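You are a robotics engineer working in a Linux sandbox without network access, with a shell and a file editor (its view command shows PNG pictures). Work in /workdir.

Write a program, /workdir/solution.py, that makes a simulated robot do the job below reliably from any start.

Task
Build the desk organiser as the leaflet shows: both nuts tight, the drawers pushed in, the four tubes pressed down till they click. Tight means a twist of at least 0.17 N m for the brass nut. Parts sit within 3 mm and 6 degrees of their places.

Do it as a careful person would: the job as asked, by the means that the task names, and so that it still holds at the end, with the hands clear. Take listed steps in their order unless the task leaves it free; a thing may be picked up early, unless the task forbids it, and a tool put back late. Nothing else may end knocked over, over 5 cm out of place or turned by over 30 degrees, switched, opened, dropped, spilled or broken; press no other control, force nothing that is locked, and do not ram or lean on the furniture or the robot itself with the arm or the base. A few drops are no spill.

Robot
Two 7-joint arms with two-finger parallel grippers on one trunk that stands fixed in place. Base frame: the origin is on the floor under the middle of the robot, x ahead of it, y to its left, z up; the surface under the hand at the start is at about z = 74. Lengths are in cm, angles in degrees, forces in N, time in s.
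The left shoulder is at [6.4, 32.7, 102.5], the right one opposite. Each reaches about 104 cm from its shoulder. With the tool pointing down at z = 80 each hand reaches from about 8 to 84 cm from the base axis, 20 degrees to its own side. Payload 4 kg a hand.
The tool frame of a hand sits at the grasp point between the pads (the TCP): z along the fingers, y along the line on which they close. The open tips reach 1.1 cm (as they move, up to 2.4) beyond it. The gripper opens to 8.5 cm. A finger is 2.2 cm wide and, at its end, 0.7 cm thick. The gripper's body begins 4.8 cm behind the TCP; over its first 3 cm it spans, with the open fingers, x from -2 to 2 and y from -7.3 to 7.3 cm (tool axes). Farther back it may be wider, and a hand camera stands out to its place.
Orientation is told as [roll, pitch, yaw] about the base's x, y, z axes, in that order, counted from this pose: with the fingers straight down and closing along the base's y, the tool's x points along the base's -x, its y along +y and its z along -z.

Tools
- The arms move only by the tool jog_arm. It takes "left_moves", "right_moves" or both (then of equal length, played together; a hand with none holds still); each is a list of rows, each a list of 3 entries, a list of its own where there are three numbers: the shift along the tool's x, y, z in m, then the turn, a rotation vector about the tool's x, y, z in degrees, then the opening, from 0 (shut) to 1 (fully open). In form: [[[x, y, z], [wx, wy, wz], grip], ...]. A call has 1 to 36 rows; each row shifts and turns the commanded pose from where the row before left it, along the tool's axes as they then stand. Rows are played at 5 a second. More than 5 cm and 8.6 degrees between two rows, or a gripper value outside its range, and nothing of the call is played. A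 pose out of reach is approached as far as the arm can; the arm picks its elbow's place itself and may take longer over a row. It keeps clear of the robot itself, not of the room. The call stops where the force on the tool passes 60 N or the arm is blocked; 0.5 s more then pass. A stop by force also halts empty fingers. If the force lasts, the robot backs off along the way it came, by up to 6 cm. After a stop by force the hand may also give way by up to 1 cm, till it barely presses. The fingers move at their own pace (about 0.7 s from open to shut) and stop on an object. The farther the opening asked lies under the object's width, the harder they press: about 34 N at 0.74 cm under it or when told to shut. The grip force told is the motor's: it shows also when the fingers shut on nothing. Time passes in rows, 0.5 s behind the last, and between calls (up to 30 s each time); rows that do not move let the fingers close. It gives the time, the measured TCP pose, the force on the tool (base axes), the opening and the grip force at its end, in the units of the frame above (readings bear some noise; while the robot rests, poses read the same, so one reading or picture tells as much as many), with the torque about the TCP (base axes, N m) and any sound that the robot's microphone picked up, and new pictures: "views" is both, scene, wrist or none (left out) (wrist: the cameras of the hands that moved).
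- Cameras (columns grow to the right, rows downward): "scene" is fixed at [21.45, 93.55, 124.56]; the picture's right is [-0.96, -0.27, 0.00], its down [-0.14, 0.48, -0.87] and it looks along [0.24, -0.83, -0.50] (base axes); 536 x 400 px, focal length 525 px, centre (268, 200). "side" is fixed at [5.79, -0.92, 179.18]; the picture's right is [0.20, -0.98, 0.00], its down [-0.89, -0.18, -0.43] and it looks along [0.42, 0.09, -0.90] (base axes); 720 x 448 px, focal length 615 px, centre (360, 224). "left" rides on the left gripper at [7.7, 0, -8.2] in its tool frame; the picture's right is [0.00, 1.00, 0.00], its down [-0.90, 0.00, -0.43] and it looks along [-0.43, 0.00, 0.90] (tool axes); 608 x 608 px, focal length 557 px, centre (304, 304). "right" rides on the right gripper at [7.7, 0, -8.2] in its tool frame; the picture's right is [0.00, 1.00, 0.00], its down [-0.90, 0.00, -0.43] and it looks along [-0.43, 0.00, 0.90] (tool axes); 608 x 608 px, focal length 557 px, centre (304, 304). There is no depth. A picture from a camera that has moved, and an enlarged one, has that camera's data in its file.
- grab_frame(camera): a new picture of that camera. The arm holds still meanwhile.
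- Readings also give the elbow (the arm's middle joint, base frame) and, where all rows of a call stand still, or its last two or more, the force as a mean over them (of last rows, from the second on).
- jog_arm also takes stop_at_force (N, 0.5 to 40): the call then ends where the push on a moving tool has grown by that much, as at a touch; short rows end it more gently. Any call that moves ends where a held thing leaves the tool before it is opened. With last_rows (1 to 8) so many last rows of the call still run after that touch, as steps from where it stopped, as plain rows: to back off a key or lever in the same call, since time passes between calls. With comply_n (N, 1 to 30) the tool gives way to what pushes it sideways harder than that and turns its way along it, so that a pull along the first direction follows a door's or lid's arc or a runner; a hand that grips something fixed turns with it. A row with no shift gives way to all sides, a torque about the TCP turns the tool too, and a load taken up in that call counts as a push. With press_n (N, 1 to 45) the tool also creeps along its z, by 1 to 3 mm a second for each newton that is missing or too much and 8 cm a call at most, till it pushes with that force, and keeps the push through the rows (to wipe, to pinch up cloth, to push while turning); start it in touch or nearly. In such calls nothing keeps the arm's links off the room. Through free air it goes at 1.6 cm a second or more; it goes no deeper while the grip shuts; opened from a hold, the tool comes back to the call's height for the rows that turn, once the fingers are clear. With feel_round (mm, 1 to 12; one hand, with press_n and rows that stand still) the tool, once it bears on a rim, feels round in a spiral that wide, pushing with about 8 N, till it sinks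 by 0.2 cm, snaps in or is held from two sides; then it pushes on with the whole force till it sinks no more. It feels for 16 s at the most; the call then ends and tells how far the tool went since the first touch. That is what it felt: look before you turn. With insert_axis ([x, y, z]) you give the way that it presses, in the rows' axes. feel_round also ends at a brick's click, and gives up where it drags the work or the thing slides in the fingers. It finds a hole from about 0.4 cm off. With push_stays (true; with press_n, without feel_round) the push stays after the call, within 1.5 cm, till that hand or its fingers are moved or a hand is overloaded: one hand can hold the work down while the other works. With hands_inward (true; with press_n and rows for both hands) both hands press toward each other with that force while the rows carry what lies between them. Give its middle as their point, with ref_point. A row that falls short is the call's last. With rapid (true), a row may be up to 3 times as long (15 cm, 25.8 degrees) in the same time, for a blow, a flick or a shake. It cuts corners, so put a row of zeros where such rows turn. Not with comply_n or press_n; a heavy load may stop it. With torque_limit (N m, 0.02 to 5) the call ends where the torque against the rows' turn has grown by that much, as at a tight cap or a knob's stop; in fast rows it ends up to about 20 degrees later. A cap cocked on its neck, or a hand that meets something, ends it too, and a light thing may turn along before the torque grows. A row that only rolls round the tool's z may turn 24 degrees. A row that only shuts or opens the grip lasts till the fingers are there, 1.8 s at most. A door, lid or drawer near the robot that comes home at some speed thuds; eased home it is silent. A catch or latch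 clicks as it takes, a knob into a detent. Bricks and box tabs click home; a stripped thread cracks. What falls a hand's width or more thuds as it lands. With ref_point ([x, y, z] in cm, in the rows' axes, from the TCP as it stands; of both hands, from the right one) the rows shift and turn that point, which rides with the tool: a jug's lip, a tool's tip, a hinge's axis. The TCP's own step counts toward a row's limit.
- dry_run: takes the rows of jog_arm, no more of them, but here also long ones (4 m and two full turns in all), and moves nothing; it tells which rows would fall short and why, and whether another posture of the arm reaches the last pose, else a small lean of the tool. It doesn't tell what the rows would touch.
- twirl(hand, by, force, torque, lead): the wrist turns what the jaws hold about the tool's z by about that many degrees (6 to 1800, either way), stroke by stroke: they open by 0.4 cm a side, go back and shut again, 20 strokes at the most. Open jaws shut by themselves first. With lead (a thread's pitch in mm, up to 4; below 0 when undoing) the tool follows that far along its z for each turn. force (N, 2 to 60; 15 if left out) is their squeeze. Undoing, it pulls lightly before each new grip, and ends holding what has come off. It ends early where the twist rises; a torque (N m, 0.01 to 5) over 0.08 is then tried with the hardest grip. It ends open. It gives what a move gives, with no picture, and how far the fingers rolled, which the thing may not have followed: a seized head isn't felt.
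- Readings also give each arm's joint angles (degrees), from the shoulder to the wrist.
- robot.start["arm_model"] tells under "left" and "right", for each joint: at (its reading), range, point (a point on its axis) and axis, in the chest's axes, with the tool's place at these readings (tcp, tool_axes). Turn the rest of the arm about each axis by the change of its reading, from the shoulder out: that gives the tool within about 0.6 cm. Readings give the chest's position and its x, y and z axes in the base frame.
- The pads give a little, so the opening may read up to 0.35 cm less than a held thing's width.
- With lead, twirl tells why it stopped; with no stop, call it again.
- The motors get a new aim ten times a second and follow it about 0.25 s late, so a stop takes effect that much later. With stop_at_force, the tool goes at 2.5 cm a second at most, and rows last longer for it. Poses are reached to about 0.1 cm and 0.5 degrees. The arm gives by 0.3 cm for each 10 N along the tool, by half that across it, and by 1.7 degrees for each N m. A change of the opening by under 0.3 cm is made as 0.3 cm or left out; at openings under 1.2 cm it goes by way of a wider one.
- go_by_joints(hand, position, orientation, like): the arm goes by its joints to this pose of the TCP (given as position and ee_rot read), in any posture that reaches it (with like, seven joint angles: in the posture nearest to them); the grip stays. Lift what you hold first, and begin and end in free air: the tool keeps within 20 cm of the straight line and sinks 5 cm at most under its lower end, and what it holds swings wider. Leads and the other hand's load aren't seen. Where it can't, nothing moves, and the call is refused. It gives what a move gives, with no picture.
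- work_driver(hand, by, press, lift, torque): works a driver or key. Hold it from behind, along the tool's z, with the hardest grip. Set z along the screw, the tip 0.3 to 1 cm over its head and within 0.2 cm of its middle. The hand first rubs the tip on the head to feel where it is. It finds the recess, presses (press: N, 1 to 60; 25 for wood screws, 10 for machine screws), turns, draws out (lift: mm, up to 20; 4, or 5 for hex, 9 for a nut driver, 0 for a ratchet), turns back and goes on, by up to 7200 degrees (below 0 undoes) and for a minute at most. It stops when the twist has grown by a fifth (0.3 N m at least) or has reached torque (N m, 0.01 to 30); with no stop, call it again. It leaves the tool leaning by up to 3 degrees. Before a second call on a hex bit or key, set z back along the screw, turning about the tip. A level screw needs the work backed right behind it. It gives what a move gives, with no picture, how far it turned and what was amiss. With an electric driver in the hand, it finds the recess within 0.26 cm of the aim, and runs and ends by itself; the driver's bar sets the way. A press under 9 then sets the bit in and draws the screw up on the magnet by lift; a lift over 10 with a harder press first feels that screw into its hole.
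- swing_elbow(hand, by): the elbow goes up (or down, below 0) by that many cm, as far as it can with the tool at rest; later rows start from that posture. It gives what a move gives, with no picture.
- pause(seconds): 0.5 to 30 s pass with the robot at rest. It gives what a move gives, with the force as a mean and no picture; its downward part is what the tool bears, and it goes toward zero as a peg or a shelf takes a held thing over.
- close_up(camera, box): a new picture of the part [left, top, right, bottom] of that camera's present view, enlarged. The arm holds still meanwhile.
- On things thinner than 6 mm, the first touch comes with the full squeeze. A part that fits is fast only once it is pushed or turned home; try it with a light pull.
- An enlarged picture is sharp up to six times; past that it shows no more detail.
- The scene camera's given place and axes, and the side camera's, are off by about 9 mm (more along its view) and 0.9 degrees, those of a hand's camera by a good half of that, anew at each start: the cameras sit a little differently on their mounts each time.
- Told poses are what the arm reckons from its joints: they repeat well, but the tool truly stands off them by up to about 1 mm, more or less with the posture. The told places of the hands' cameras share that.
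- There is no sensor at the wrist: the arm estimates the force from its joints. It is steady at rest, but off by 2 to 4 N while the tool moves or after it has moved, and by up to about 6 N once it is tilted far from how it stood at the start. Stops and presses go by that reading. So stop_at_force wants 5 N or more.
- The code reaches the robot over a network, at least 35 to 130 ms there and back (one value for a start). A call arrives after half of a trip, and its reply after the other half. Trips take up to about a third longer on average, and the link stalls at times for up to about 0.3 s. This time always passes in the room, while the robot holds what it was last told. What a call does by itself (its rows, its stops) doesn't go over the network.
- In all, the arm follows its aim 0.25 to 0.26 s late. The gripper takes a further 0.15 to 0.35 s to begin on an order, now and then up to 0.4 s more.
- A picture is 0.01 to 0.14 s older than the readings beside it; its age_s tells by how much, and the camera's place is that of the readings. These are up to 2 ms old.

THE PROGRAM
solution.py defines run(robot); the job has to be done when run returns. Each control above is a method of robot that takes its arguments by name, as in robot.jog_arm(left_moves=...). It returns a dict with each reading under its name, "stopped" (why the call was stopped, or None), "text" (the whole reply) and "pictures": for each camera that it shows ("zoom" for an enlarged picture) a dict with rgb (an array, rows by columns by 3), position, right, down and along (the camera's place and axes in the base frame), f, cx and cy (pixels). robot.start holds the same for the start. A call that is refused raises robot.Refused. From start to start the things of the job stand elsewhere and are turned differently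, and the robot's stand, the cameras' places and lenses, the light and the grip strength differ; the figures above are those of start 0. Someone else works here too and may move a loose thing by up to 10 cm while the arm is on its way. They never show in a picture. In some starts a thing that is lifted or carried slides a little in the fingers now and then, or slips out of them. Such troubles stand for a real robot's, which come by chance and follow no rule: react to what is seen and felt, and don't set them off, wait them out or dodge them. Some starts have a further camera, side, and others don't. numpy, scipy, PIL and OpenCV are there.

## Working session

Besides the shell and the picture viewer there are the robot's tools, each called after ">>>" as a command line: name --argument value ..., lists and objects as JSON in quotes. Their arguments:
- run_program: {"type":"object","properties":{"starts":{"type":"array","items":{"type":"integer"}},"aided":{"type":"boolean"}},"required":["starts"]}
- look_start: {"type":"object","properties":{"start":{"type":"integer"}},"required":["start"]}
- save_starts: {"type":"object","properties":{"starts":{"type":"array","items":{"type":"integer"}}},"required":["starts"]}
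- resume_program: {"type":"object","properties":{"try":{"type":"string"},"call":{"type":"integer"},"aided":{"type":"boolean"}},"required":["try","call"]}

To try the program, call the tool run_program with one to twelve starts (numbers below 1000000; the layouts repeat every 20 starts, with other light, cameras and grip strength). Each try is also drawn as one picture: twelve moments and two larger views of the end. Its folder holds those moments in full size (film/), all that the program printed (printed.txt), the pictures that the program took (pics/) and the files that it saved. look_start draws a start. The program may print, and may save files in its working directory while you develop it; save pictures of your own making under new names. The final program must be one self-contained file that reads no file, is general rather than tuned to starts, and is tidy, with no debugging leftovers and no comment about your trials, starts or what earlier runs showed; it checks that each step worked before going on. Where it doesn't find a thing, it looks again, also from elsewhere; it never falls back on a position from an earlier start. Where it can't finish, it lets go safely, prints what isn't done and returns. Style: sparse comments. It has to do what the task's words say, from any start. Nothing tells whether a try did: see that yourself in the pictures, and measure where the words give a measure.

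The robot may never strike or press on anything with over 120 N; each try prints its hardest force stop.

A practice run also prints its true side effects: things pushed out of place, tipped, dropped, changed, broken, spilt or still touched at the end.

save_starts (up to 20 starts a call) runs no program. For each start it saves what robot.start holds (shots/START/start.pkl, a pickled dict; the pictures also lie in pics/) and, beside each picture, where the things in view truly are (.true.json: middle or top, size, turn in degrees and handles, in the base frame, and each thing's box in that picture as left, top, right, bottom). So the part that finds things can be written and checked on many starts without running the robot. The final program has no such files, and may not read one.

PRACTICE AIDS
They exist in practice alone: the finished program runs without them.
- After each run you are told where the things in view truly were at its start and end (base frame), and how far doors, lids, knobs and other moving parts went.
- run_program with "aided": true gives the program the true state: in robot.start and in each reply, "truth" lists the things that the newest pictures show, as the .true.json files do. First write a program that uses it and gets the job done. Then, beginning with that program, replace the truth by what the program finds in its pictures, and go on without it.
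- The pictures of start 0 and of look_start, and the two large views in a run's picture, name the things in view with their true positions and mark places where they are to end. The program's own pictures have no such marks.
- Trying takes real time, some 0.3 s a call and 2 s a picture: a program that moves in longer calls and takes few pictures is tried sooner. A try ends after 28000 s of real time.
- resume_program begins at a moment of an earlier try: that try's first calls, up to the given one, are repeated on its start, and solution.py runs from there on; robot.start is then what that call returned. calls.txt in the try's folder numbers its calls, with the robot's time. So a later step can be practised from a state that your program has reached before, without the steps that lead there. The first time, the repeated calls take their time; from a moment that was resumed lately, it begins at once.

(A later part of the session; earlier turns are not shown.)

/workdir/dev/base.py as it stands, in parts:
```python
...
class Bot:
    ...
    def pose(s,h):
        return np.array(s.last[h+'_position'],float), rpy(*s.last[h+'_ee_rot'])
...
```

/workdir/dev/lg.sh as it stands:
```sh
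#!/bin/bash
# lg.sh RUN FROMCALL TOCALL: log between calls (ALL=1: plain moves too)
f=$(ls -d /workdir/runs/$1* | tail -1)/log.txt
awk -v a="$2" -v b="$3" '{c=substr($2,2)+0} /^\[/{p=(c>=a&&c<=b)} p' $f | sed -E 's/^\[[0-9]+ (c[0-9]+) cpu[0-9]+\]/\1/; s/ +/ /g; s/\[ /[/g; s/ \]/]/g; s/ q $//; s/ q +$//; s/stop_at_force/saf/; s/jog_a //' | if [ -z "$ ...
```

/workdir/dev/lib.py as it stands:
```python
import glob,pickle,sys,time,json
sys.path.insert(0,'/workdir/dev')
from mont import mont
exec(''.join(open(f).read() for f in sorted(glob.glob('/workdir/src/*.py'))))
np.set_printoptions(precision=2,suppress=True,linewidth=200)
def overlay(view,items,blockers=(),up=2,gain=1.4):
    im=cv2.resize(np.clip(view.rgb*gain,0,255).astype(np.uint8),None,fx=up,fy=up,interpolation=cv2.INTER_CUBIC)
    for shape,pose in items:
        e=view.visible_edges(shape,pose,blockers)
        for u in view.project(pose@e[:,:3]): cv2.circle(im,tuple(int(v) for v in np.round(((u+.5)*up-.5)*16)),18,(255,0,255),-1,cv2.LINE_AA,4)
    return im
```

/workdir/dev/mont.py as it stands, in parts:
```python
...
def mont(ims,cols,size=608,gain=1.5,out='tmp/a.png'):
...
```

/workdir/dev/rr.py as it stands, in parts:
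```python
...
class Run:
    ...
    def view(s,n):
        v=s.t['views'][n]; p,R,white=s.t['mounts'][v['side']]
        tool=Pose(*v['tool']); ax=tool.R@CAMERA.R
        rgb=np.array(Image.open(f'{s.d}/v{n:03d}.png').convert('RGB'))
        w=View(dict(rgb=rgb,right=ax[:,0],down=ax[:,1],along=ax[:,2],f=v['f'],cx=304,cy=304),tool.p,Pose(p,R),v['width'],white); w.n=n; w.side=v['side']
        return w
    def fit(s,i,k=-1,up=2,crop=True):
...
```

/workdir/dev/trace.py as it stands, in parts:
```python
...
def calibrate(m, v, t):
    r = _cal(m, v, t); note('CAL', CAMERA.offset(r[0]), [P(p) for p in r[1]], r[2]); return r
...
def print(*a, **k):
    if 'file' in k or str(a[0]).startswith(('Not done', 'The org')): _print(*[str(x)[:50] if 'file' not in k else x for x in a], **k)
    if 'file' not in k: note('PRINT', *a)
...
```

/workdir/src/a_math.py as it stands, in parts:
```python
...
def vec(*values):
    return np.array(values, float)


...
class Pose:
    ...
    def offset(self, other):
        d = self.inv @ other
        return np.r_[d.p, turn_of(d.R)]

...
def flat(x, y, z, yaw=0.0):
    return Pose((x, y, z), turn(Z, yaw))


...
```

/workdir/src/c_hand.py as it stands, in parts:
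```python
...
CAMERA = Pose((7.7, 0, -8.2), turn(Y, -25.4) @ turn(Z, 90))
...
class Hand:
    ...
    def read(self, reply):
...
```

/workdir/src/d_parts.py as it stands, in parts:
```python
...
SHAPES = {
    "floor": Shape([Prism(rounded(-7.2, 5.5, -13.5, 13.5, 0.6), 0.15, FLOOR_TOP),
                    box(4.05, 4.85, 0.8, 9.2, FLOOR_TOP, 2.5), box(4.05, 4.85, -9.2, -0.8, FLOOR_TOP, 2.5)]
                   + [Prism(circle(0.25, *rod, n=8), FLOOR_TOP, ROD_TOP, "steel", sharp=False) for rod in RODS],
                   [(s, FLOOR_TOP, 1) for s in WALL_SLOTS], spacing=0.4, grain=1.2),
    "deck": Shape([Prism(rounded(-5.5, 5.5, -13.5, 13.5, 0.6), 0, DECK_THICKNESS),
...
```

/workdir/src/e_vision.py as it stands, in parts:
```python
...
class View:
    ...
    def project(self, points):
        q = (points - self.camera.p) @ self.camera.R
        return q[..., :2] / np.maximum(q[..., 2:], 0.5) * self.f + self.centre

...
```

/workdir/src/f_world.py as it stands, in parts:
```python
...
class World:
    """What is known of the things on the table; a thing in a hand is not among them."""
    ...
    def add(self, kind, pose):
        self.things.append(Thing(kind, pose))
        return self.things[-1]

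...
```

```bash
cd /workdir && for s in 101 102 103 104; do grep -h "CAL" runs/015_start$s/log.txt | cut -c1-200; done; dev/lg.sh 015_start103 50 82; dev/lg.sh 015_start102 53 64;  dev/lg.sh 015_start104 56 68
```

```text
[41 c23 cpu6] CAL [ 0.33 -0.02 -0.74 -0.28 -0.26  0.01] ['[60.46 -0.53 73.98] y-1.7 t0.0', '[45.01  1.01 74.01] y0.0 t0.0'] 4
[86 c46 cpu9] CAL [-0.17  0.05 -0.11 -0.01  0.13 -0.03] ['[60.43 -0.43 73.98] y-1.6 t0.0', '[44.98  1.06 74.  ] y0.1 t0.0'] 4
[55 c23 cpu6] CAL [ 0.06 -0.09  0.53 -0.47 -0.19 -0.5 ] ['[66.52  1.04 73.93] y-0.0 t0.0', '[50.01  1.06 73.96] y-0.0 t0.0'] 4
[99 c46 cpu10] CAL [ 0.04  0.43  0.95 -0.05 -0.57  0.21] ['[66.46  1.07 73.84] y0.1 t0.0', '[49.94  1.03 73.89] y0.1 t0.0'] 4
[35 c21 cpu6] CAL [ 0.12  0.23  0.31 -0.05  0.17 -0.22] ['[61.42  1.1  73.99] y0.1 t0.0', '[44.91  1.08 74.04] y0.1 t0.0'] 4
[80 c44 cpu9] CAL [-0.19  0.12  1.59  0.06 -0.08  0.14] ['[62.18 -0.2  71.89] y-0.0 t0.0', '[45.    1.12 73.98] y-0.1 t0.0'] 4
[64 c24 cpu7] CAL [ 0.22 -0.64  0.34  0.26 -0.29 -0.22] ['[56.17 12.42 73.97] y-3.6 t0.0', '[40.   11.02 74.02] y0.1 t0.0'] 4
[117 c49 cpu11] CAL [-0.5  -0.38 -0.82  0.08 -0.03  0.42] ['[56.12 12.41 73.96] y-3.6 t0.0', '[39.94 11.   74.03] y0.1 t0.0'] 4
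c51 FIT 2 find divider [5, 6, 11, 12] [60.48 21.23 74.35] y-6.5 t0.4 q0.66 s0.72 c0.83 n445 
c51 FIT 3 find reel [5, 6, 11, 12] [47.7 24.98 76.97] y172.7 t0.1 q0.68 s0.91 c0.67 n293 
c51 FIT 4 find wall [5, 6, 11, 12] [61.49 32.06 74.22] y-6.9 t0.3 q0.68 s0.69 c0.89 n551 
c51 FIT 5 find wall [5, 6, 11, 12] [60.97 27.34 74.09] y-6.7 t0.1 q0.67 s0.71 c0.86 n456 
c51 FIT 6 find wall [5, 6, 11, 12] [62.2 37.12 74.22] y-7.0 t0.0 q0.67 s0.67 c0.91 n551 
c51 FIT 7 find cheek [5, 6, 11, 12] [49.96 33.93 74.28] y-7.0 t0.2 q0.76 s0.77 c0.95 n315 
c51 FIT 8 find cheek [5, 6, 11, 12] [50.35 38.12 74.25] y-6.8 t0.1 q0.64 s0.65 c0.95 n365 
c51 FIT 9 find drawer [5, 6, 11, 12] [42.65 -23.44 78.22] y-25.6 t179.3 q0.68 s0.69 c0.98 n298 
c51 FIT 10 find drawer [5, 6, 11, 12] [55.21 -37.01 77.98] y53.0 t179.2 q0.67 s0.68 c0.91 n367 
c51 FIT 11 find blue [5, 6, 11, 12] [62.83 -18.95 83.31] y-0.0 t179.4 q0.63 s0.64 c0.91 n356 
c51 FIT 12 find pink [5, 6, 11, 12] [72.5 -29.82 74.47] y5.2 t89.8 q0.64 s0.66 c0.88 n333 
c51 FIT 13 find green [5, 6, 11, 12] [64.41 -35.97 80.21] y0.0 t179.6 q0.58 s0.68 c0.78 n277 
c51 FIT 14 find yellow [5, 6, 11, 12] [63.46 -24.62 74.27] y0.0 t0.4 q0.66 s0.68 c0.88 n305 
c51 FIT 15 find nut [5, 6, 11, 12] [44.63 34.85 74.21] y0.0 t0.0 q0.66 s0.70 c0.86 n275 
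c51 FIT 16 find nut [5, 6, 11, 12] [42.87 29.92 74.23] y0.0 t0.1 q0.64 s0.71 c0.83 n267 
c51 === JOB right wall
c51 PICK wall left tool [60.56 27.38 78.02] yaw -7 tilt 15 pt [0. 0. 2.4] w 0.6 cost 0.80
c58 FIT 17 refit wall [13] [60.91 27.3 74.24] y-7.1 t0.0 q0.21 s0.54 c0.36 n220 d[-0.05 -0.05 0.15 -0.09 -0.01 -0.33]
c66 FIT 18 find wall [14, 15] [60.6 27.91 75.42] y-7.0 t1.1 q0.94 s0.95 c0.96 n496 
c66 PRINT right wall: the wall is not where it was
c67 ! pause l 0 {'seconds': 0.5} [60.92 27.3 93.52] [-0.1 14.8 -49.9] F [1. 0.5 1.2] w 8.48 0.1 q [32 53 52 59 -26 91 -120] 
c68 ! pause r 0 {'seconds': 0.5} [29.98 -46.09 105.98] [-0.1 0. 44.8] F [0.4 -0.5 -0.1] w 8.53 0.1 q [-13 -5 14 109 1 76 -108] 
c69 PICK wall left tool [60.27 27.93 79.37] yaw -7 tilt 14 pt [0. 0. 2.4] w 0.6 cost 0.23
c74 FIT 19 refit wall [16] [60.79 27.89 75.04] y-6.9 t0.0 q0.87 s0.89 c0.94 n220 d[0.2 0. -0.38 -0.25 -1.09 0.02]
c76 FIT 20 refit wall [16, 17] [60.68 27.92 75.3] y-7.0 t0.2 q0.93 s0.94 c0.91 n428 d[-0.12 0.01 0.27 -0.07 0.18 -0.06]
c78 ! l 6 {'saf': 8} [60.19 27.91 79.21] [0. -15.1 -7.] F [-0.9 0.5 0.6] w 2.37 0.0
c80 PLACE left tool [61.76 -10.2 77.13] yaw -0 tilt 15 pt [0. 0. 2.4] w 0.6 cost 0.60
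c82 ! l 16 [61.62 -10.41 83.33] [-0.1 -14.8 -0.1] F [-1.9 1.1 2.5] w 0.6 38.1 q [35 59 -19 54 30 60 123] ['stops so far: 1, the hardest at 60 N', 'stopped in row 16 (left hand): the force on the tool passed its limit at 60 N (the readings are from af
c82 PRINT right wall: the left hand was stopped on its way
c53 FIT 2 find divider [5, 6, 11, 12] [67.03 21.8 75.33] y2.6 t0.3 q0.94 s0.95 c0.96 n448 
c53 FIT 3 find reel [5, 6, 11, 12] [54.49 23.17 76.83] y1.6 t0.1 q0.71 s0.96 c0.68 n257 
c53 FIT 4 find wall [5, 6, 11, 12] [66.55 32.76 75.28] y2.7 t0.1 q0.87 s0.88 c0.92 n559 
c53 FIT 5 find wall [5, 6, 11, 12] [66.34 37.26 75.3] y2.7 t0.0 q0.86 s0.87 c0.96 n559 
c53 FIT 6 find wall [5, 6, 11, 12] [66.76 28.26 75.28] y2.6 t0.2 q0.81 s0.82 c0.93 n559 
c53 FIT 7 find cheek [5, 6, 11, 12] [54.85 36.7 75.24] y2.8 t0.1 q0.93 s0.94 c0.95 n346 
c53 FIT 8 find cheek [5, 6, 11, 12] [55.07 32.2 75.26] y2.8 t0.1 q0.92 s0.93 c0.97 n425 
c53 FIT 9 find drawer [5, 6, 11, 12] [51.65 -38.43 75.17] y-164.0 t0.0 q0.97 s0.97 c0.96 n698 
c53 FIT 10 find drawer [5, 6, 11, 12] [55.82 -22.79 75.17] y3.9 t0.3 q0.95 s0.96 c0.95 n836 
c53 FIT 11 find blue [5, 6, 11, 12] [69.66 -19.49 75.11] y0.0 t0.2 q0.92 s0.93 c0.94 n317 
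c53 FIT 12 find pink [5, 6, 11, 12] [70.38 -30.72 75.13] y0.0 t0.2 q0.94 s0.96 c0.96 n317 
c53 FIT 13 find green [5, 6, 11, 12] [70.78 -36.32 75.13] y-0.0 t0.1 q0.84 s0.93 c0.82 n269 
c53 FIT 14 find yellow [5, 6, 11, 12] [70.01 -25.11 75.12] y-0.0 t0.2 q0.98 s1.00 c0.95 n269 
c53 FIT 15 find nut [5, 6, 11, 12] [47.7 29.35 75.26] y0.0 t0.1 q0.90 s0.91 c0.93 n267 
c53 FIT 16 find nut [5, 6, 11, 12] [48.83 37.01 75.24] y0.0 t0.0 q0.79 s0.84 c0.85 n275 
c53 === JOB right wall
c53 PICK wall left tool [66.36 28.25 79.22] yaw 3 tilt 15 pt [0. 0. 2.4] w 0.6 cost 1.17
c60 FIT 17 refit wall [13] [66.86 28.27 75.17] y2.8 t0.0 q0.91 s0.93 c0.95 n220 d[0.09 0. -0.11 0.11 -0.13 0.14]
c62 FIT 18 refit wall [13, 14] [66.85 28.31 75.17] y2.7 t0.0 q0.63 s0.63 c0.96 n427 d[-0.01 0.04 -0. -0.02 -0.01 -0.05]
c64 ! l 6 {'saf': 8} [66.4 27.98 79.01] [-0.2 -15. 2.6] F [0.4 -1.7 0.7] w 2.36 0.0
c64 PRINT right wall: the fingers met something on their way to the wall
c56 FIT 2 find divider [5, 6, 11, 12] [58.11 32.79 75.26] y1.1 t0.2 q0.92 s0.93 c0.97 n415 
c56 FIT 3 find reel [5, 6, 11, 12] [45.56 34.55 76.86] y0.9 t0.2 q0.74 s0.98 c0.69 n257 
c56 FIT 4 find wall [5, 6, 11, 12] [57.79 48.31 75.27] y1.2 t0.1 q0.88 s0.89 c0.92 n550 
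c56 FIT 5 find wall [5, 6, 11, 12] [57.97 39.31 75.26] y1.1 t0.1 q0.88 s0.89 c0.94 n514 
c56 FIT 6 find wall [5, 6, 11, 12] [57.89 43.8 75.27] y1.2 t0.1 q0.82 s0.87 c0.85 n502 
c56 FIT 7 find cheek [5, 6, 11, 12] [46.28 48.07 75.26] y1.4 t0.1 q0.94 s0.95 c0.92 n352 
c56 FIT 8 find cheek [5, 6, 11, 12] [46.37 43.57 75.28] y1.1 t0.1 q0.93 s0.94 c0.91 n490 
c56 FIT 9 find drawer [5, 6, 11, 12] [44.91 -11.38 75.37] y0.2 t0.4 q0.94 s0.95 c0.93 n825 
c56 FIT 10 find drawer [5, 6, 11, 12] [44.88 -11.38 75.36] y-179.9 t0.3 q0.83 s0.92 c0.82 n829 
c56 FIT 11 find blue [5, 6, 11, 12] [58.92 -9.03 75.34] y-0.0 t0.2 q0.89 s0.90 c0.93 n354 
c56 FIT 12 find pink [5, 6, 11, 12] [58.91 -20.25 75.35] y-0.0 t0.1 q0.93 s0.94 c0.91 n352 
c56 FIT 13 find green [5, 6, 11, 12] [58.94 -25.86 75.36] y-0.0 t0.1 q0.78 s0.87 c0.82 n302 
c56 FIT 14 find yellow [5, 6, 11, 12] [58.91 -14.63 75.34] y0.0 t0.2 q0.89 s0.95 c0.85 n306 
c56 FIT 15 find nut [5, 6, 11, 12] [38.92 40.92 75.29] y-0.0 t0.1 q0.88 s0.90 c0.92 n286 
c56 FIT 16 find nut [5, 6, 11, 12] [40.18 48.16 76.81] y-0.0 t179.9 q0.66 s0.90 c0.67 n329 
c56 === JOB right wall
c56 PICK wall left tool [57.57 39.3 79.2] yaw 1 tilt 15 pt [0. 0. 2.4] w 0.6 cost 1.09
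c63 FIT 17 refit wall [13] [57.99 39.29 75.3] y1.2 t0.0 q0.81 s0.95 c0.78 n213 d[0.02 -0.02 0.03 -0.09 -0.09 0.07]
c65 FIT 18 refit wall [13, 14] [58. 39.24 75.29] y0.6 t0.0 q0.61 s0.68 c0.81 n416 d[0. -0.05 -0. -0.02 0. -0.64]
c67 ! l 6 {'saf': 8} [57.6 39.34 79.33] [0.2 -15. 0.7] F [-1. 0.6 1.3] w 2.35 0.0
```

```bash
cd /workdir && ALL=1 dev/lg.sh 015_start102 54 73 | grep -v "in tool"; ALL=1 dev/lg.sh 015_start104 60 68 | grep -v FIT; python - <<'EOF'
exec(open('dev/rr.py').read())
R=Run('015_start102'); R4=Run('015_start104'); R3=Run('015_start103')
mont([R.fit(18,0),R.fit(18,1),R4.fit(18,1),R4.fit(16,0,up=5),R4.fit(16,1,up=5),('104 v11',R4.view(11).rgb)]+[(f'103 v{i}',R3.view(i).rgb) for i in (7,8,9)],3,420,1.3)
EOF
```

```text
c54 l 1 [30. 45.92 105.87] [-0.2 -0.1 -50.3] F [1. 0. 0.7] w 2.36 0.0
c56 r 11 [30.03 -46.08 105.91] [0.1 -0.3 44.9] F [3.1 -0.9 1.8] w 8.52 0.1 q [-11 -5 17 109 1 76 -108] 
c58 l 36 [61.1 29.84 89.19] [-0.1 -13.1 34.2] F [0.5 -0.5 0.3] w 2.36 0.1 q [-6 37 -22 89 30 50 116] 
c59 l 6 [64.67 28.01 85.42] [-0.5 -14.8 2.7] F [-0.6 -0.4 0.5] w 2.36 0.1
c60 look 13 left [64.67 28.01 85.42] y-177.2 t165.0
c60 FIT 17 refit wall [13] [66.86 28.27 75.17] y2.8 t0.0 q0.91 s0.93 c0.95 n220 d[0.09 0. -0.11 0.11 -0.13 0.14]
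c61 l 1 [65.66 28. 81.88] [-0.2 -14.9 2.6] F [0.8 -0.3 0.9] w 2.36 0.0
c62 look 14 left [65.66 28. 81.88] y-177.4 t165.0
c62 FIT 18 refit wall [13, 14] [66.85 28.31 75.17] y2.7 t0.0 q0.63 s0.63 c0.96 n427 d[-0.01 0.04 -0. -0.02 -0.01 -0.05]
c63 l 1 [65.78 28.05 81.59] [-0.2 -15. 2.6] F [0.1 -0.6 1.] w 2.36 0.1
c64 ! l 6 {'saf': 8} [66.4 27.98 79.01] [-0.2 -15. 2.6] F [0.4 -1.7 0.7] w 2.36 0.0
c64 PRINT right wall: the fingers met something on their way to the wall
c65 ! pause l 0 {'seconds': 0.5} [66.43 28.01 79.08] [-0.2 -15. 2.6] F [0.5 -1.8 0.6] w 2.36 0.0 q [-10 50 -27 88 40 36 141] 
c66 ! pause r 0 {'seconds': 0.5} [30.05 -46.08 105.9] [0.1 -0.3 44.9] F [2.5 -0.4 1.6] w 8.52 0.1 q [-11 -5 17 109 1 76 -108] 
c67 l 2 [64.68 28.04 85.28] [-0.2 -15. 2.6] F [0.7 -0.4 0.2] w 2.36 0.1
c67 PICK wall left tool [66.44 28.29 79.1] yaw 3 tilt 15 pt [0. 0. 2.4] w 0.6 cost 1.64
c69 l 4 [64.68 28.26 85.3] [-0.2 -15. 2.6] F [0.4 0.7 -0.4] w 2.36 0.1
c70 look 15 left [64.68 28.26 85.3] y-177.4 t164.9
c70 FIT 19 refit wall [15] [66.84 28.27 75.17] y2.7 t0.0 q0.93 s0.95 c0.93 n215 d[-0.01 -0.04 0. 0.03 0. -0.02]
c71 l 1 [65.65 28.23 82.] [-0.3 -15. 2.6] F [1.4 -0.3 0.3] w 2.36 0.0
c72 look 16 left [65.65 28.23 82.] y-177.4 t164.9
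c72 FIT 20 refit wall [15, 16] [66.84 28.26 75.17] y2.8 t0.0 q0.90 s0.91 c0.95 n422 d[0.01 -0.01 -0. 0.01 -0. 0.07]
c73 l 1 [65.77 28.31 81.59] [-0.2 -15. 2.6] F [1.4 -0.2 0.7] w 2.36 0.0
c61 l 36 [53.2 40.02 89.3] [0.1 -13.5 32.9] F [-1. 0.5 -0.3] w 2.35 0.1 q [-24 28 -28 106 32 41 125] 
c62 l 6 [55.84 39.3 85.6] [0.3 -15.1 1.2] F [0.7 -0.2 0.7] w 2.35 0.1
c63 look 13 left [55.84 39.3 85.6] y-178.8 t164.9
c64 l 1 [56.78 39.29 82.22] [0.2 -15. 1.2] F [-0.7 1. 0.3] w 2.35 0.2
c65 look 14 left [56.78 39.29 82.22] y-178.8 t165.0
c66 l 1 [56.9 39.34 81.91] [0.3 -15.1 0.7] F [0.2 0.6 -0.6] w 2.35 0.0
c67 ! l 6 {'saf': 8} [57.6 39.34 79.33] [0.2 -15. 0.7] F [-1. 0.6 1.3] w 2.35 0.0
c68 l 1 [57.61 39.34 79.35] [0.2 -15.1 0.7] F [-1.1 0.6 1.6] w 0.6 27.7
```

View /workdir/tmp/a.png

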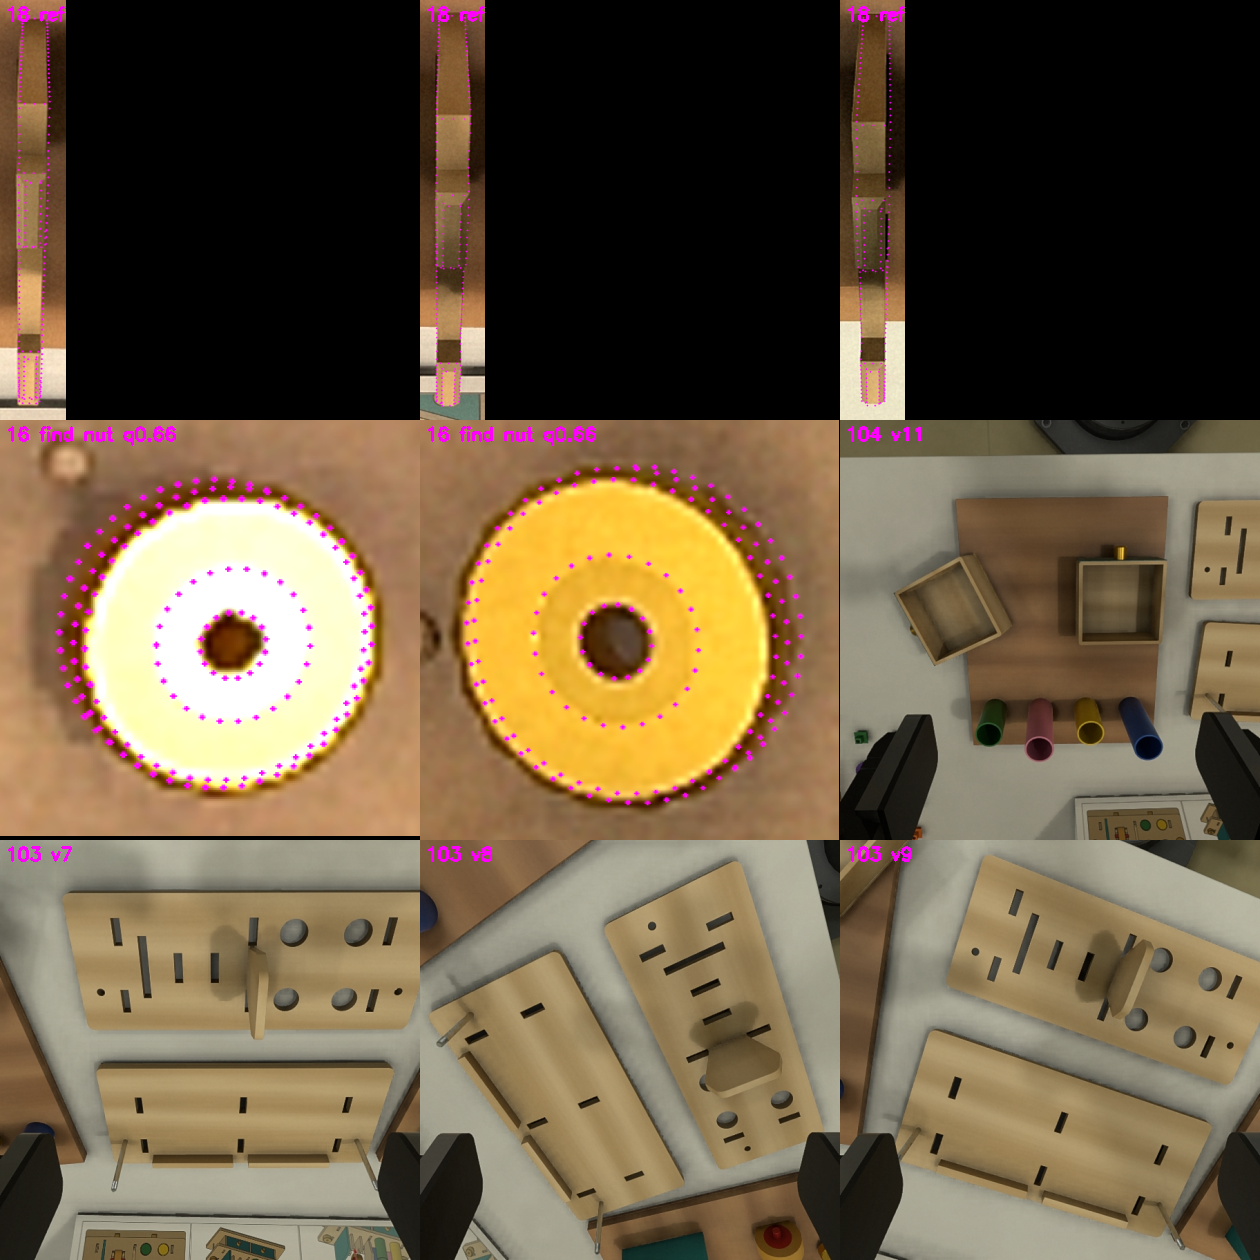

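```bash
cd /workdir && dev/lg.sh 015_start102 140 160 | grep -v "in tool"; dev/lg.sh 015_start102 228 236;  python - <<'EOF'
exec(open('dev/rr.py').read())
R=Run('015_start102'); R4=Run('015_start104'); R3=Run('015_start103')
mont([R.fit(i,up=1,crop=False) for i in (42,43,44,48,66,84)],3,420,1.3)
v=R4.view(5); u=v.project(vec(40.18,48.16,76.7)).astype(int); print(v.rgb[u[1],u[0]-20:u[0]+20:4].tolist(), v.white)
EOF
```

```text
c140 ! l 6 {'saf': 8} [49.63 0.96 81.22] [0.1 -14.9 0.2] F [1.2 0.2 0.1] w 3.0 0.0
c142 PLACE left tool [66.07 1.08 86.65] yaw -0 tilt 15 pt [0. 0. 5.6] w 0.6 cost 0.27
c145 FIT 41 held deck [30] [70.58 1.13 85.44] y0.2 t0.2 q0.98 s0.99 c0.97 n309 d[-0. 0.02 0. 0.01 -0.28 -0.11]
c145 FIT 42 base organiser [30] [66.51 1.09 73.95] y-0.1 t0.0 q0.88 s0.97 c0.90 n39 d[-0. 0. 0.03 0.03 0.03 0.08]
c145 goal [66.16 1.05 86.69]
c150 ! l 13 {'saf': 14} [66.2 1.07 87.22] [-0.6 -14.9 0.3] F [0.6 -0.3 -1.2] w 0.6 38.0 q [18 53 -29 63 37 59 129] ['stopped in row 13 (left hand): FORCE']
c151 ! l 8 {'press_n': 14, 'feel_round': 3, 'insert_axis': [0.2571327931546962, 0.010119681677756983, 0.9663230923077464]} [66.32 1.42 86.7] [0. -15.4 -0.6] F [-2.9 1.8 9.2] w 0.6 39.0 q ['the left tool went since the first touch: [0.12, 0.35, -0.02]
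c154 FIT 43 base organiser [31] [66.55 1.05 73.88] y0.5 t0.0 q0.44 s0.49 c0.83 n163 d[0.04 -0.04 -0.07 -0.04 0.01 0.56]
c154 FIT 44 base organiser [31] [66.48 1.02 74.02] y0.1 t0.2 q0.37 s0.37 c0.93 n681 d[-0.07 -0.02 0.14 0.15 0.04 -0.39]
c154 PRINT deck: the organiser is not where it was
c155 ! pause l 0 {'seconds': 0.5} [64.59 1.37 92.24] [-0.1 -15.1 -1.1] F [1.3 -0.6 1.2] w 3.0 0.1 q [18 49 -31 63 35 64 131] 
c156 ! pause r 0 {'seconds': 0.5} [29.94 -45.97 105.94] [0. -0.1 64.7] F [0.7 -1.5 -0.2] w 8.52 0.0 q [-12 -5 16 109 1 76 -88] 
c228 FIT 64 refit nut [42, 43] [48.84 1.08 73.87] y-0.0 t0.0 q0.81 s0.82 c0.92 n301 d[-0.01 0.01 0. -0. -0. -0.]
c230 ! r 6 {'saf': 8} [48.94 1.05 76.69] [-0.2 0. 0.] F [-0.1 -0.6 3.2] w 3.76 0.1
c232 PLACE right tool [68.48 -10.29 83.16] yaw -1 tilt 0 pt [0. 0. 0.9] w 2.45 cost 0.04
c235 FIT 65 held nut [44] [68.53 -10.38 82.49] y-1.0 t0.3 q0.87 s0.90 c0.94 n131 d[-0. 0.04 0.02 -0.05 -0.21 0.03]
c235 in tool [0.11 0.03 1.88] [0.17 -0.02 0.] [0.9, 0.93, 0.93, 0.85, 0.91, 0.86]
c235 FIT 66 base organiser [44] [66.64 1.66 73.87] y-0.8 t0.0 q0.44 s0.95 c0.50 n20 d[-0.06 0. -0.07 -0.05 0.02 0.16]
c235 PRINT right nut: the organiser is not where it was
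c236 ! pause l 0 {'seconds': 0.5} [30.09 45.86 106.12] [0.2 -0.1 0.] F [-0.5 -0.1 -0.9] w 3.76 0.0 q [-112 22 -108 107 -158 -81 -1] 
[[70, 51, 37], [72, 40, 0], [245, 224, 107], [236, 220, 123], [255, 252, 196], [58, 25, 0], [59, 47, 16], [249, 249, 183], [245, 228, 116], [252, 236, 141]] [132.81 128.69 112.75]
```

View /workdir/tmp/a.png

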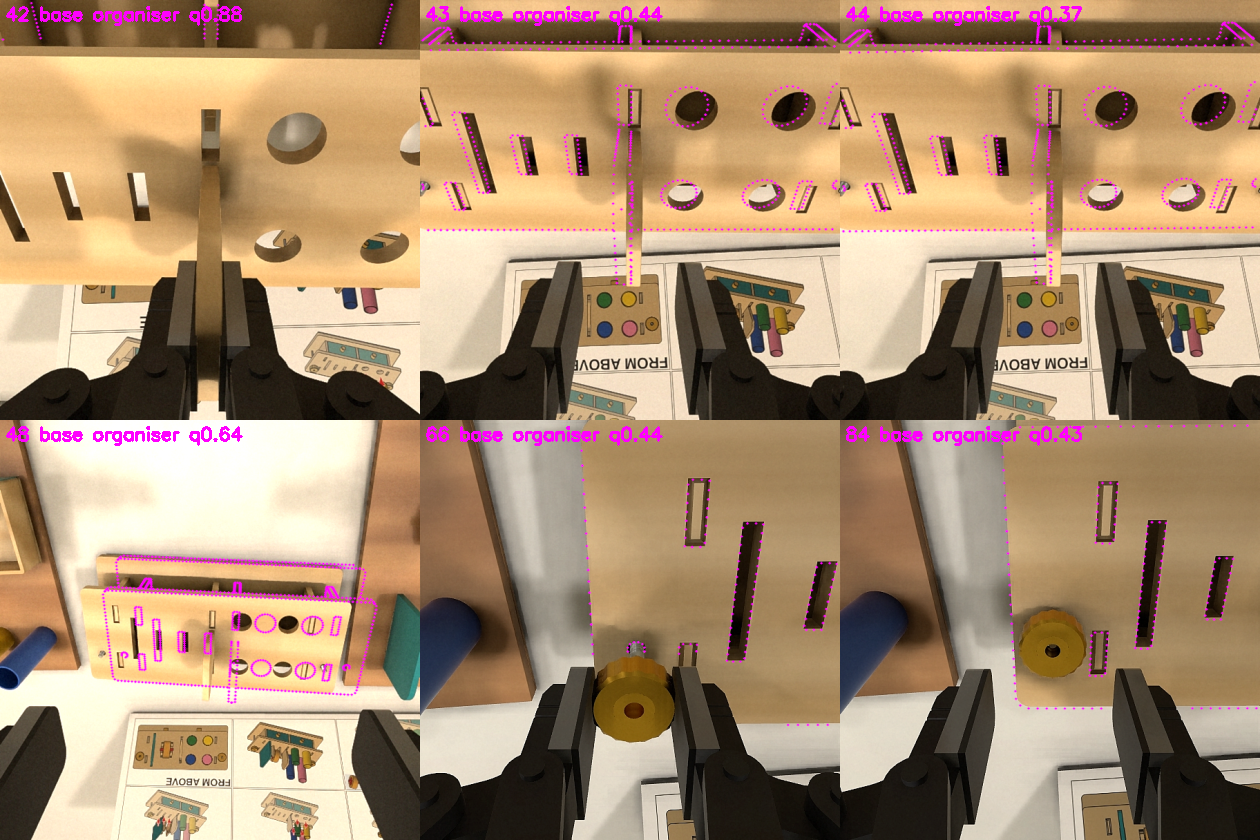

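```bash
cd /workdir && for s in 101 102 104; do grep -h -A1 "SLID" runs/015_start$s/log.txt | sed -E 's/^\[[0-9]+ (c[0-9]+) cpu[0-9]+\]/\1/; s/ +/ /g; s/\[ /[/g' | grep -v '^--' | paste - - | awk '{print}' | sed -E 's/FIT ([0-9]+) SLID (\w+).* d\[/\1 \2 d[/' | cut -c1-170 | head -5; done; ALL=1 dev/lg.sh 015_start101 144 158 | grep -v look; cat > tmp/t5.py <<'EOF'
exec(open('dev/rr.py').read())
R=Run('015_start103')
views=[R.view(i) for i in (7,8,9,10)]
W=World(); things=[W.add('floor',flat(61.42,1.1,73.99,0.1)),W.add('deck',flat(44.91,1.08,74.04,0.1))]
F0=Fit
class Fit(F0):
    def __init__(s,shape,pose,vs,*a,**k):
        F0.__init__(s,shape,pose,vs,*a,**k); print(vs[0].n,'floor' if shape is SHAPES['floor'] else 'deck',pose.p,'->',s.pose.p,round(s.pose.yaw,1),round(s.pose.tilt,1),f'q{s.quality:.2f} s{s.support:.2f} n{s.count}')
m,p,n=calibrate(CAMERA,views,things); print(CAMERA.offset(m),[x.p for x in p],n)
EOF
python tmp/t5.py
```

```text
c150 43 nut d[-0.25 -0.02 0.23 -0.05 1.91 0.09]	c150 in tool [0.09 -0.01 1.7 ] [-0.04 1.99 -0. ] [0.9, 0.93, 0.96, 0.97, 0.83, 0.63]
c188 54 nut d[-0.13 -0.01 0.18 -0.13 1.36 0.01]	c188 in tool [0.05 -0. 1.85] [0.09 1.18 -0. ] [0.86, 0.87, 0.87, 0.88, 0.79, 0.94]
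c452 125 pink d[0.82 0.02 -0.11 0.25 -6.02 0.02]	c452 in tool [0.08 -0.01 1.46] [-0.19 -5.89 -0.01] [0.53, 0.53, 0.92, 0.96, 0.6, 0.64]
c476 138 pink d[0.74 -0. -0.17 0.01 -5.02 0.11]	c476 in tool [-0.05 -0.01 1.64] [-0.26 -10.82 -0.02] [0.57, 0.58, 0.93, 0.72, 0.77, 0.85]
c499 153 pink d[0.82 -0. -0.08 -0.04 -5.59 0.1 ]	c499 in tool [-0.17 -0.01 1.72] [-0.25 -16.33 -0.04] [0.62, 0.81, 0.98, 0.97, 0.74, 0.6]
c79 21 wall d[-0.01 0.02 -0.71 0.02 -1.35 -0.14]	c79 in tool [0.23 0.02 2.29] [0.11 -1.19 0.12] [0.74, 0.77, 0.79, 0.94, 0.8, 0.91]
c214 62 nut d[0.16 -0.03 0.27 -0.06 -1.33 0.06]	c214 in tool [0.15 0.03 1.73] [-0.01 1.58 0. ] [0.84, 0.92, 0.98, 0.75, 0.93, 0.64]
c449 128 green d[0.13 -0. -0.01 0.37 -0.05 -0. ]	c449 in tool [0.15 0.02 1.41] [0.48 0.06 -0.11] [0.82, 0.73, 0.65, 0.63, 0.91, 0.94]
c478 134 green d[0.38 -0.01 -0.07 0.25 -8.57 0.03]	c478 in tool [-0.27 0.02 1.59] [0.34 8.59 -0.02] [0.78, 0.72, 0.75, 0.88, 0.95, 0.8]
c500 149 green d[0.45 -0.02 0.09 -0.25 -4.56 0.1 ]	c500 in tool [-0.16 0.02 1.5 ] [0.15 13.19 -0.02] [0.84, 0.96, 0.96, 0.85, 0.68, 0.79]
c153 43 nut d[-0.19 -0.01 0.2 0.05 1.43 -0.03]	c153 in tool [0.19 -0.01 1.75] [-0.08 1.51 0. ] [0.9, 0.89, 0.89, 0.88, 0.97, 0.74]
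c144 l 1 [45.68 29.38 80.66] [0. 0. 15.2] F [-2.5 0.9 0.3] w 3.8 0.1
c145 ! l 6 {'saf': 8} [45.68 29.36 78.12] [-0.1 0.1 15.2] F [-0.8 0.1 -1.9] w 3.8 0.1
c146 l 1 [45.67 29.33 78.12] [-0.1 0. 15.2] F [-0.5 0.1 -1.7] w 2.44 23.2
c147 l 3 [45.7 29.38 79.61] [-0.1 0. 15.2] F [-0.5 0.6 -0.8] w 2.44 22.8
c147 PLACE left tool [62.78 11.32 83.25] yaw 13 tilt 0 pt [0. 0. 0.9] w 2.45 cost 0.01
c149 l 12 [62.73 11.25 85.4] [-0.3 0.1 13.6] F [-1.7 -0.1 -2.1] w 2.44 22.6 q [6 54 -34 64 -152 -69 -52] 
c150 FIT 43 SLID nut [31] [62.62 11.19 82.8] y13.7 t2.0 q0.94 s0.97 c0.93 n128 d[-0.25 -0.02 0.23 -0.05 1.91 0.09]
c150 in tool [0.09 -0.01 1.7] [-0.04 1.99 -0.] [0.9, 0.93, 0.96, 0.97, 0.83, 0.63]
c150 FIT 44 base organiser [31] [60.45 -0.52 74.02] y-1.6 t0.0 q0.95 s0.97 c0.97 n175 d[0.01 -0.01 -0. -0. 0.01 0.05]
c150 goal [62.81 11.33 83.02]
c151 l 1 [62.85 11.36 85.17] [-0.3 -2. 13.7] F [-2.1 -0.1 -0.5] w 2.44 22.6
c152 l 3 [62.87 11.32 84.33] [-0.1 -1.8 13.3] F [-1.8 -0.7 -1.5] w 2.44 22.5
c153 l 3 [62.79 11.32 84.36] [0.2 -2.2 13.3] F [0. -0.8 0.2] w 2.44 22.5
c154 l 3 [62.79 11.34 84.25] [-0.2 -1.9 13.3] F [1.9 -1.5 -1.5] w 2.44 23.2
c155 ! l 8 {'saf': 6} [62.73 11.28 84.01] [-0.1 -1.8 13.3] F [1.4 -0.6 -0.4] w 2.44 22.7 q ['stopped in row 4 (left hand): FORCE']
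c156 ! l 8 {'press_n': 6, 'feel_round': 3, 'insert_axis': [0.03141075907812829, 0.0017444671517077618, 0.9995050380305706]} [62.35 11.53 83.65] [-0.5 -1.8 13.] F [-0.5 1.1 0.5] w 2.39 22.9 q ['the left tool went since the first touch: [-0.4, 0.25, -0
c157 ! twirl l 0 {'by': 360, 'force': 20, 'torque': 0.06, 'lead': 0.8} [62.42 11.57 83.6] [0.6 1.8 -167.3] F [0.1 0.4 -2.3] w 3.75 0.0 q [-5 66 -66 68 -120 -78 112] ['fingers rolled: 360.0', 'strokes: 3']
c158 l 1 [62.34 11.6 87.05] [0.7 1.8 -167.2] F [-0.5 0.4 1.2] w 3.75 0.1
7 floor [61.35  1.55 73.99] -> [61.36  1.54 73.92] 0.1 0.4 q0.54 s0.54 n423
7 deck [44.25  1.5  74.04] -> [44.04  1.34 75.25] 0.1 0.1 q0.98 s0.99 n592
8 floor [61.2   0.73 73.99] -> [61.41  0.81 73.54] 0.1 0.3 q0.58 s0.59 n472
8 deck [44.33  0.65 74.04] -> [44.4   0.6  74.82] 0.6 0.3 q0.46 s0.47 n556
9 floor [61.22  0.88 73.99] -> [61.32  0.88 73.8 ] 0.6 0.1 q0.46 s0.47 n416
9 deck [44.23  1.53 74.04] -> [44.54  1.14 75.5 ] 0.1 0.1 q0.98 s0.99 n552
10 floor [61.68  1.09 73.99] -> [61.87  0.63 73.39] 0.2 0.3 q0.60 s0.61 n424
10 deck [44.79  1.51 74.04] -> [44.74  1.84 75.37] 0.1 0.0 q0.98 s0.99 n515
7 floor [62.13 -0.14 71.92] -> [62.05 -0.08 71.83] -0.1 0.1 q0.45 s0.46 n441
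7 deck [44.96  1.11 73.96] -> [44.96  1.11 73.97] -0.0 0.1 q0.98 s0.99 n592
8 floor [62.13 -0.14 71.92] -> [62.01 -0.42 72.05] 0.0 0.0 q0.48 s0.48 n470
8 deck [44.96  1.11 73.96] -> [45.01  1.04 73.97] 0.0 0.0 q0.98 s0.99 n566
9 floor [62.13 -0.14 71.92] -> [62.37  0.02 71.25] 0.0 0.1 q0.40 s0.40 n436
9 deck [44.96  1.11 73.96] -> [44.96  1.11 73.96] 0.0 0.0 q0.98 s0.99 n552
10 floor [62.13 -0.14 71.92] -> [62.12 -0.15 71.92] 0.0 0.2 q0.60 s0.61 n424
10 deck [44.96  1.11 73.96] -> [44.96  1.11 73.98] 0.0 0.1 q0.98 s0.99 n515
[-0.19  0.12  1.59  0.05 -0.08  0.14] [array([62.18, -0.2 , 71.9 ]), array([45.  ,  1.12, 73.98])] 4
```

```bash
cd /workdir && ALL=1 dev/lg.sh 015_start102 74 90 | grep -v look | cut -c1-200; python - <<'EOF'
exec(open('dev/rr.py').read())
R=Run('015_start102')
mont([R.fit(20,up=1,crop=False),R.fit(21,up=1,crop=False),R.fit(30,up=1,crop=False),R.fit(36,up=1,crop=False)],4,340,1.3)
EOF
```

```text
c74 ! l 6 {'saf': 8} [66.41 28.27 79.14] [-0.2 -15. 2.6] F [0.7 -0.1 0.3] w 2.36 0.1
c75 l 1 [66.4 28.28 79.13] [-0.2 -15. 3.1] F [0.6 -0.2 0.4] w 0.6 38.2
c76 l 3 [66.39 28.26 80.61] [-0.3 -15. 3.1] F [0.6 -0.5 0.3] w 0.6 38.1
c76 PLACE left tool [66.06 -8.93 79.08] yaw 0 tilt 15 pt [0. 0. 2.4] w 0.6 cost 0.59
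c78 l 16 [66.09 -8.9 81.1] [0.1 -15.1 0.3] F [0.7 0. 0.9] w 0.6 38.4 q [30 65 -27 47 38 63 124] 
c79 FIT 21 SLID wall [17] [66.53 -8.87 76.43] y0.2 t1.5 q0.92 s0.94 c0.93 n151 d[-0.01 0.02 -0.71 0.02 -1.35 -0.14]
c79 in tool [0.23 0.02 2.29] [0.11 -1.19 0.12] [0.74, 0.77, 0.79, 0.94, 0.8, 0.91]
c79 FIT 22 base organiser [17] [66.55 1.05 73.97] y-0.1 t0.1 q0.94 s0.99 c0.97 n76 d[0.09 -0.02 0.13 -0.04 -0.05 -0.22]
c79 goal [66.2 -8.97 79.96]
c80 l 1 [66.24 -8.88 81.9] [0. -13.9 0.3] F [1.3 -0.2 0.2] w 0.6 38.3
c82 r 12 [58.88 -25.36 93.79] [0.1 -29.9 64.7] F [-0.8 -0.6 0.5] w 8.52 0.0 q [-7 30 2 95 -38 52 -83] 
c83 FIT 23 held wall [18] [66.54 -8.81 77.21] y0.2 t0.1 q0.94 s0.95 c0.94 n256 d[-0.03 0.05 -0.01 0.04 0.02 0.07]
c83 in tool [0.26 0.07 2.29] [0.06 -1.17 0.05] [0.95, 0.95, 0.95, 0.95, 0.64, 0.71]
c83 FIT 24 base organiser [18] [66.53 1.23 73.87] y-0.1 t0.0 q0.54 s0.99 c0.50 n160 d[-0.02 0.18 -0.1 0.04 0.04 0.06]
c83 goal [66.22 -8.85 79.86]
c84 l 3 [66.25 -8.91 81.13] [0.1 -13.8 -0.2] F [0.4 0.1 0.8] w 0.6 38.1
c85 l 3 [66.23 -8.86 81.08] [0.1 -13.9 -0.1] F [1.1 -0.1 0.5] w 0.6 38.3
c86 ! l 8 {'saf': 14} [66.21 -8.95 80.68] [0. -14.1 0.] F [-3. 1.2 12.7] w 0.6 38.9
c87 ! l 8 {'press_n': 14, 'feel_round': 3, 'insert_axis': [0.2436150117860225, -0.0, 0.9698720152847469]} [66.07 -8.83 79.97] [-1.3 -14.6 0.1] F [1.1 -0.9 1.9] w 0.6 38.7 q ['the left tool went since 
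c88 l 1 [66.14 -8.86 79.87] [-1.3 -14.5 0.1] F [1. -0.6 0.8] w 2.4 0.0
c89 l 2 [64.48 -8.72 86.16] [-1.3 -14.5 0.1] F [-0.1 -0.1 1.] w 2.4 0.0
c90 FIT 25 base organiser [19] [66.53 1.1 73.93] y-0.2 t0.1 q0.88 s0.89 c0.97 n401 d[0. -0.12 0.06 -0.04 -0.02 -0.15]
c90 FIT 26 fit wall [19] [66.47 -8.89 75.27] y-0.2 t0.2 q0.93 s0.94 c0.95 n273 d[-0.02 0.01 0.03 0.03 -0.14 0.03]
c90 off right wall [-0.02 0.01 0.03] [0.03 -0.14 0.03]
c90 === JOB middle wall
c90 PICK wall left tool [66.55 32.76 79.27] yaw 3 tilt 0 pt [0. 0. 2.4] w 0.6 cost 0.00
```

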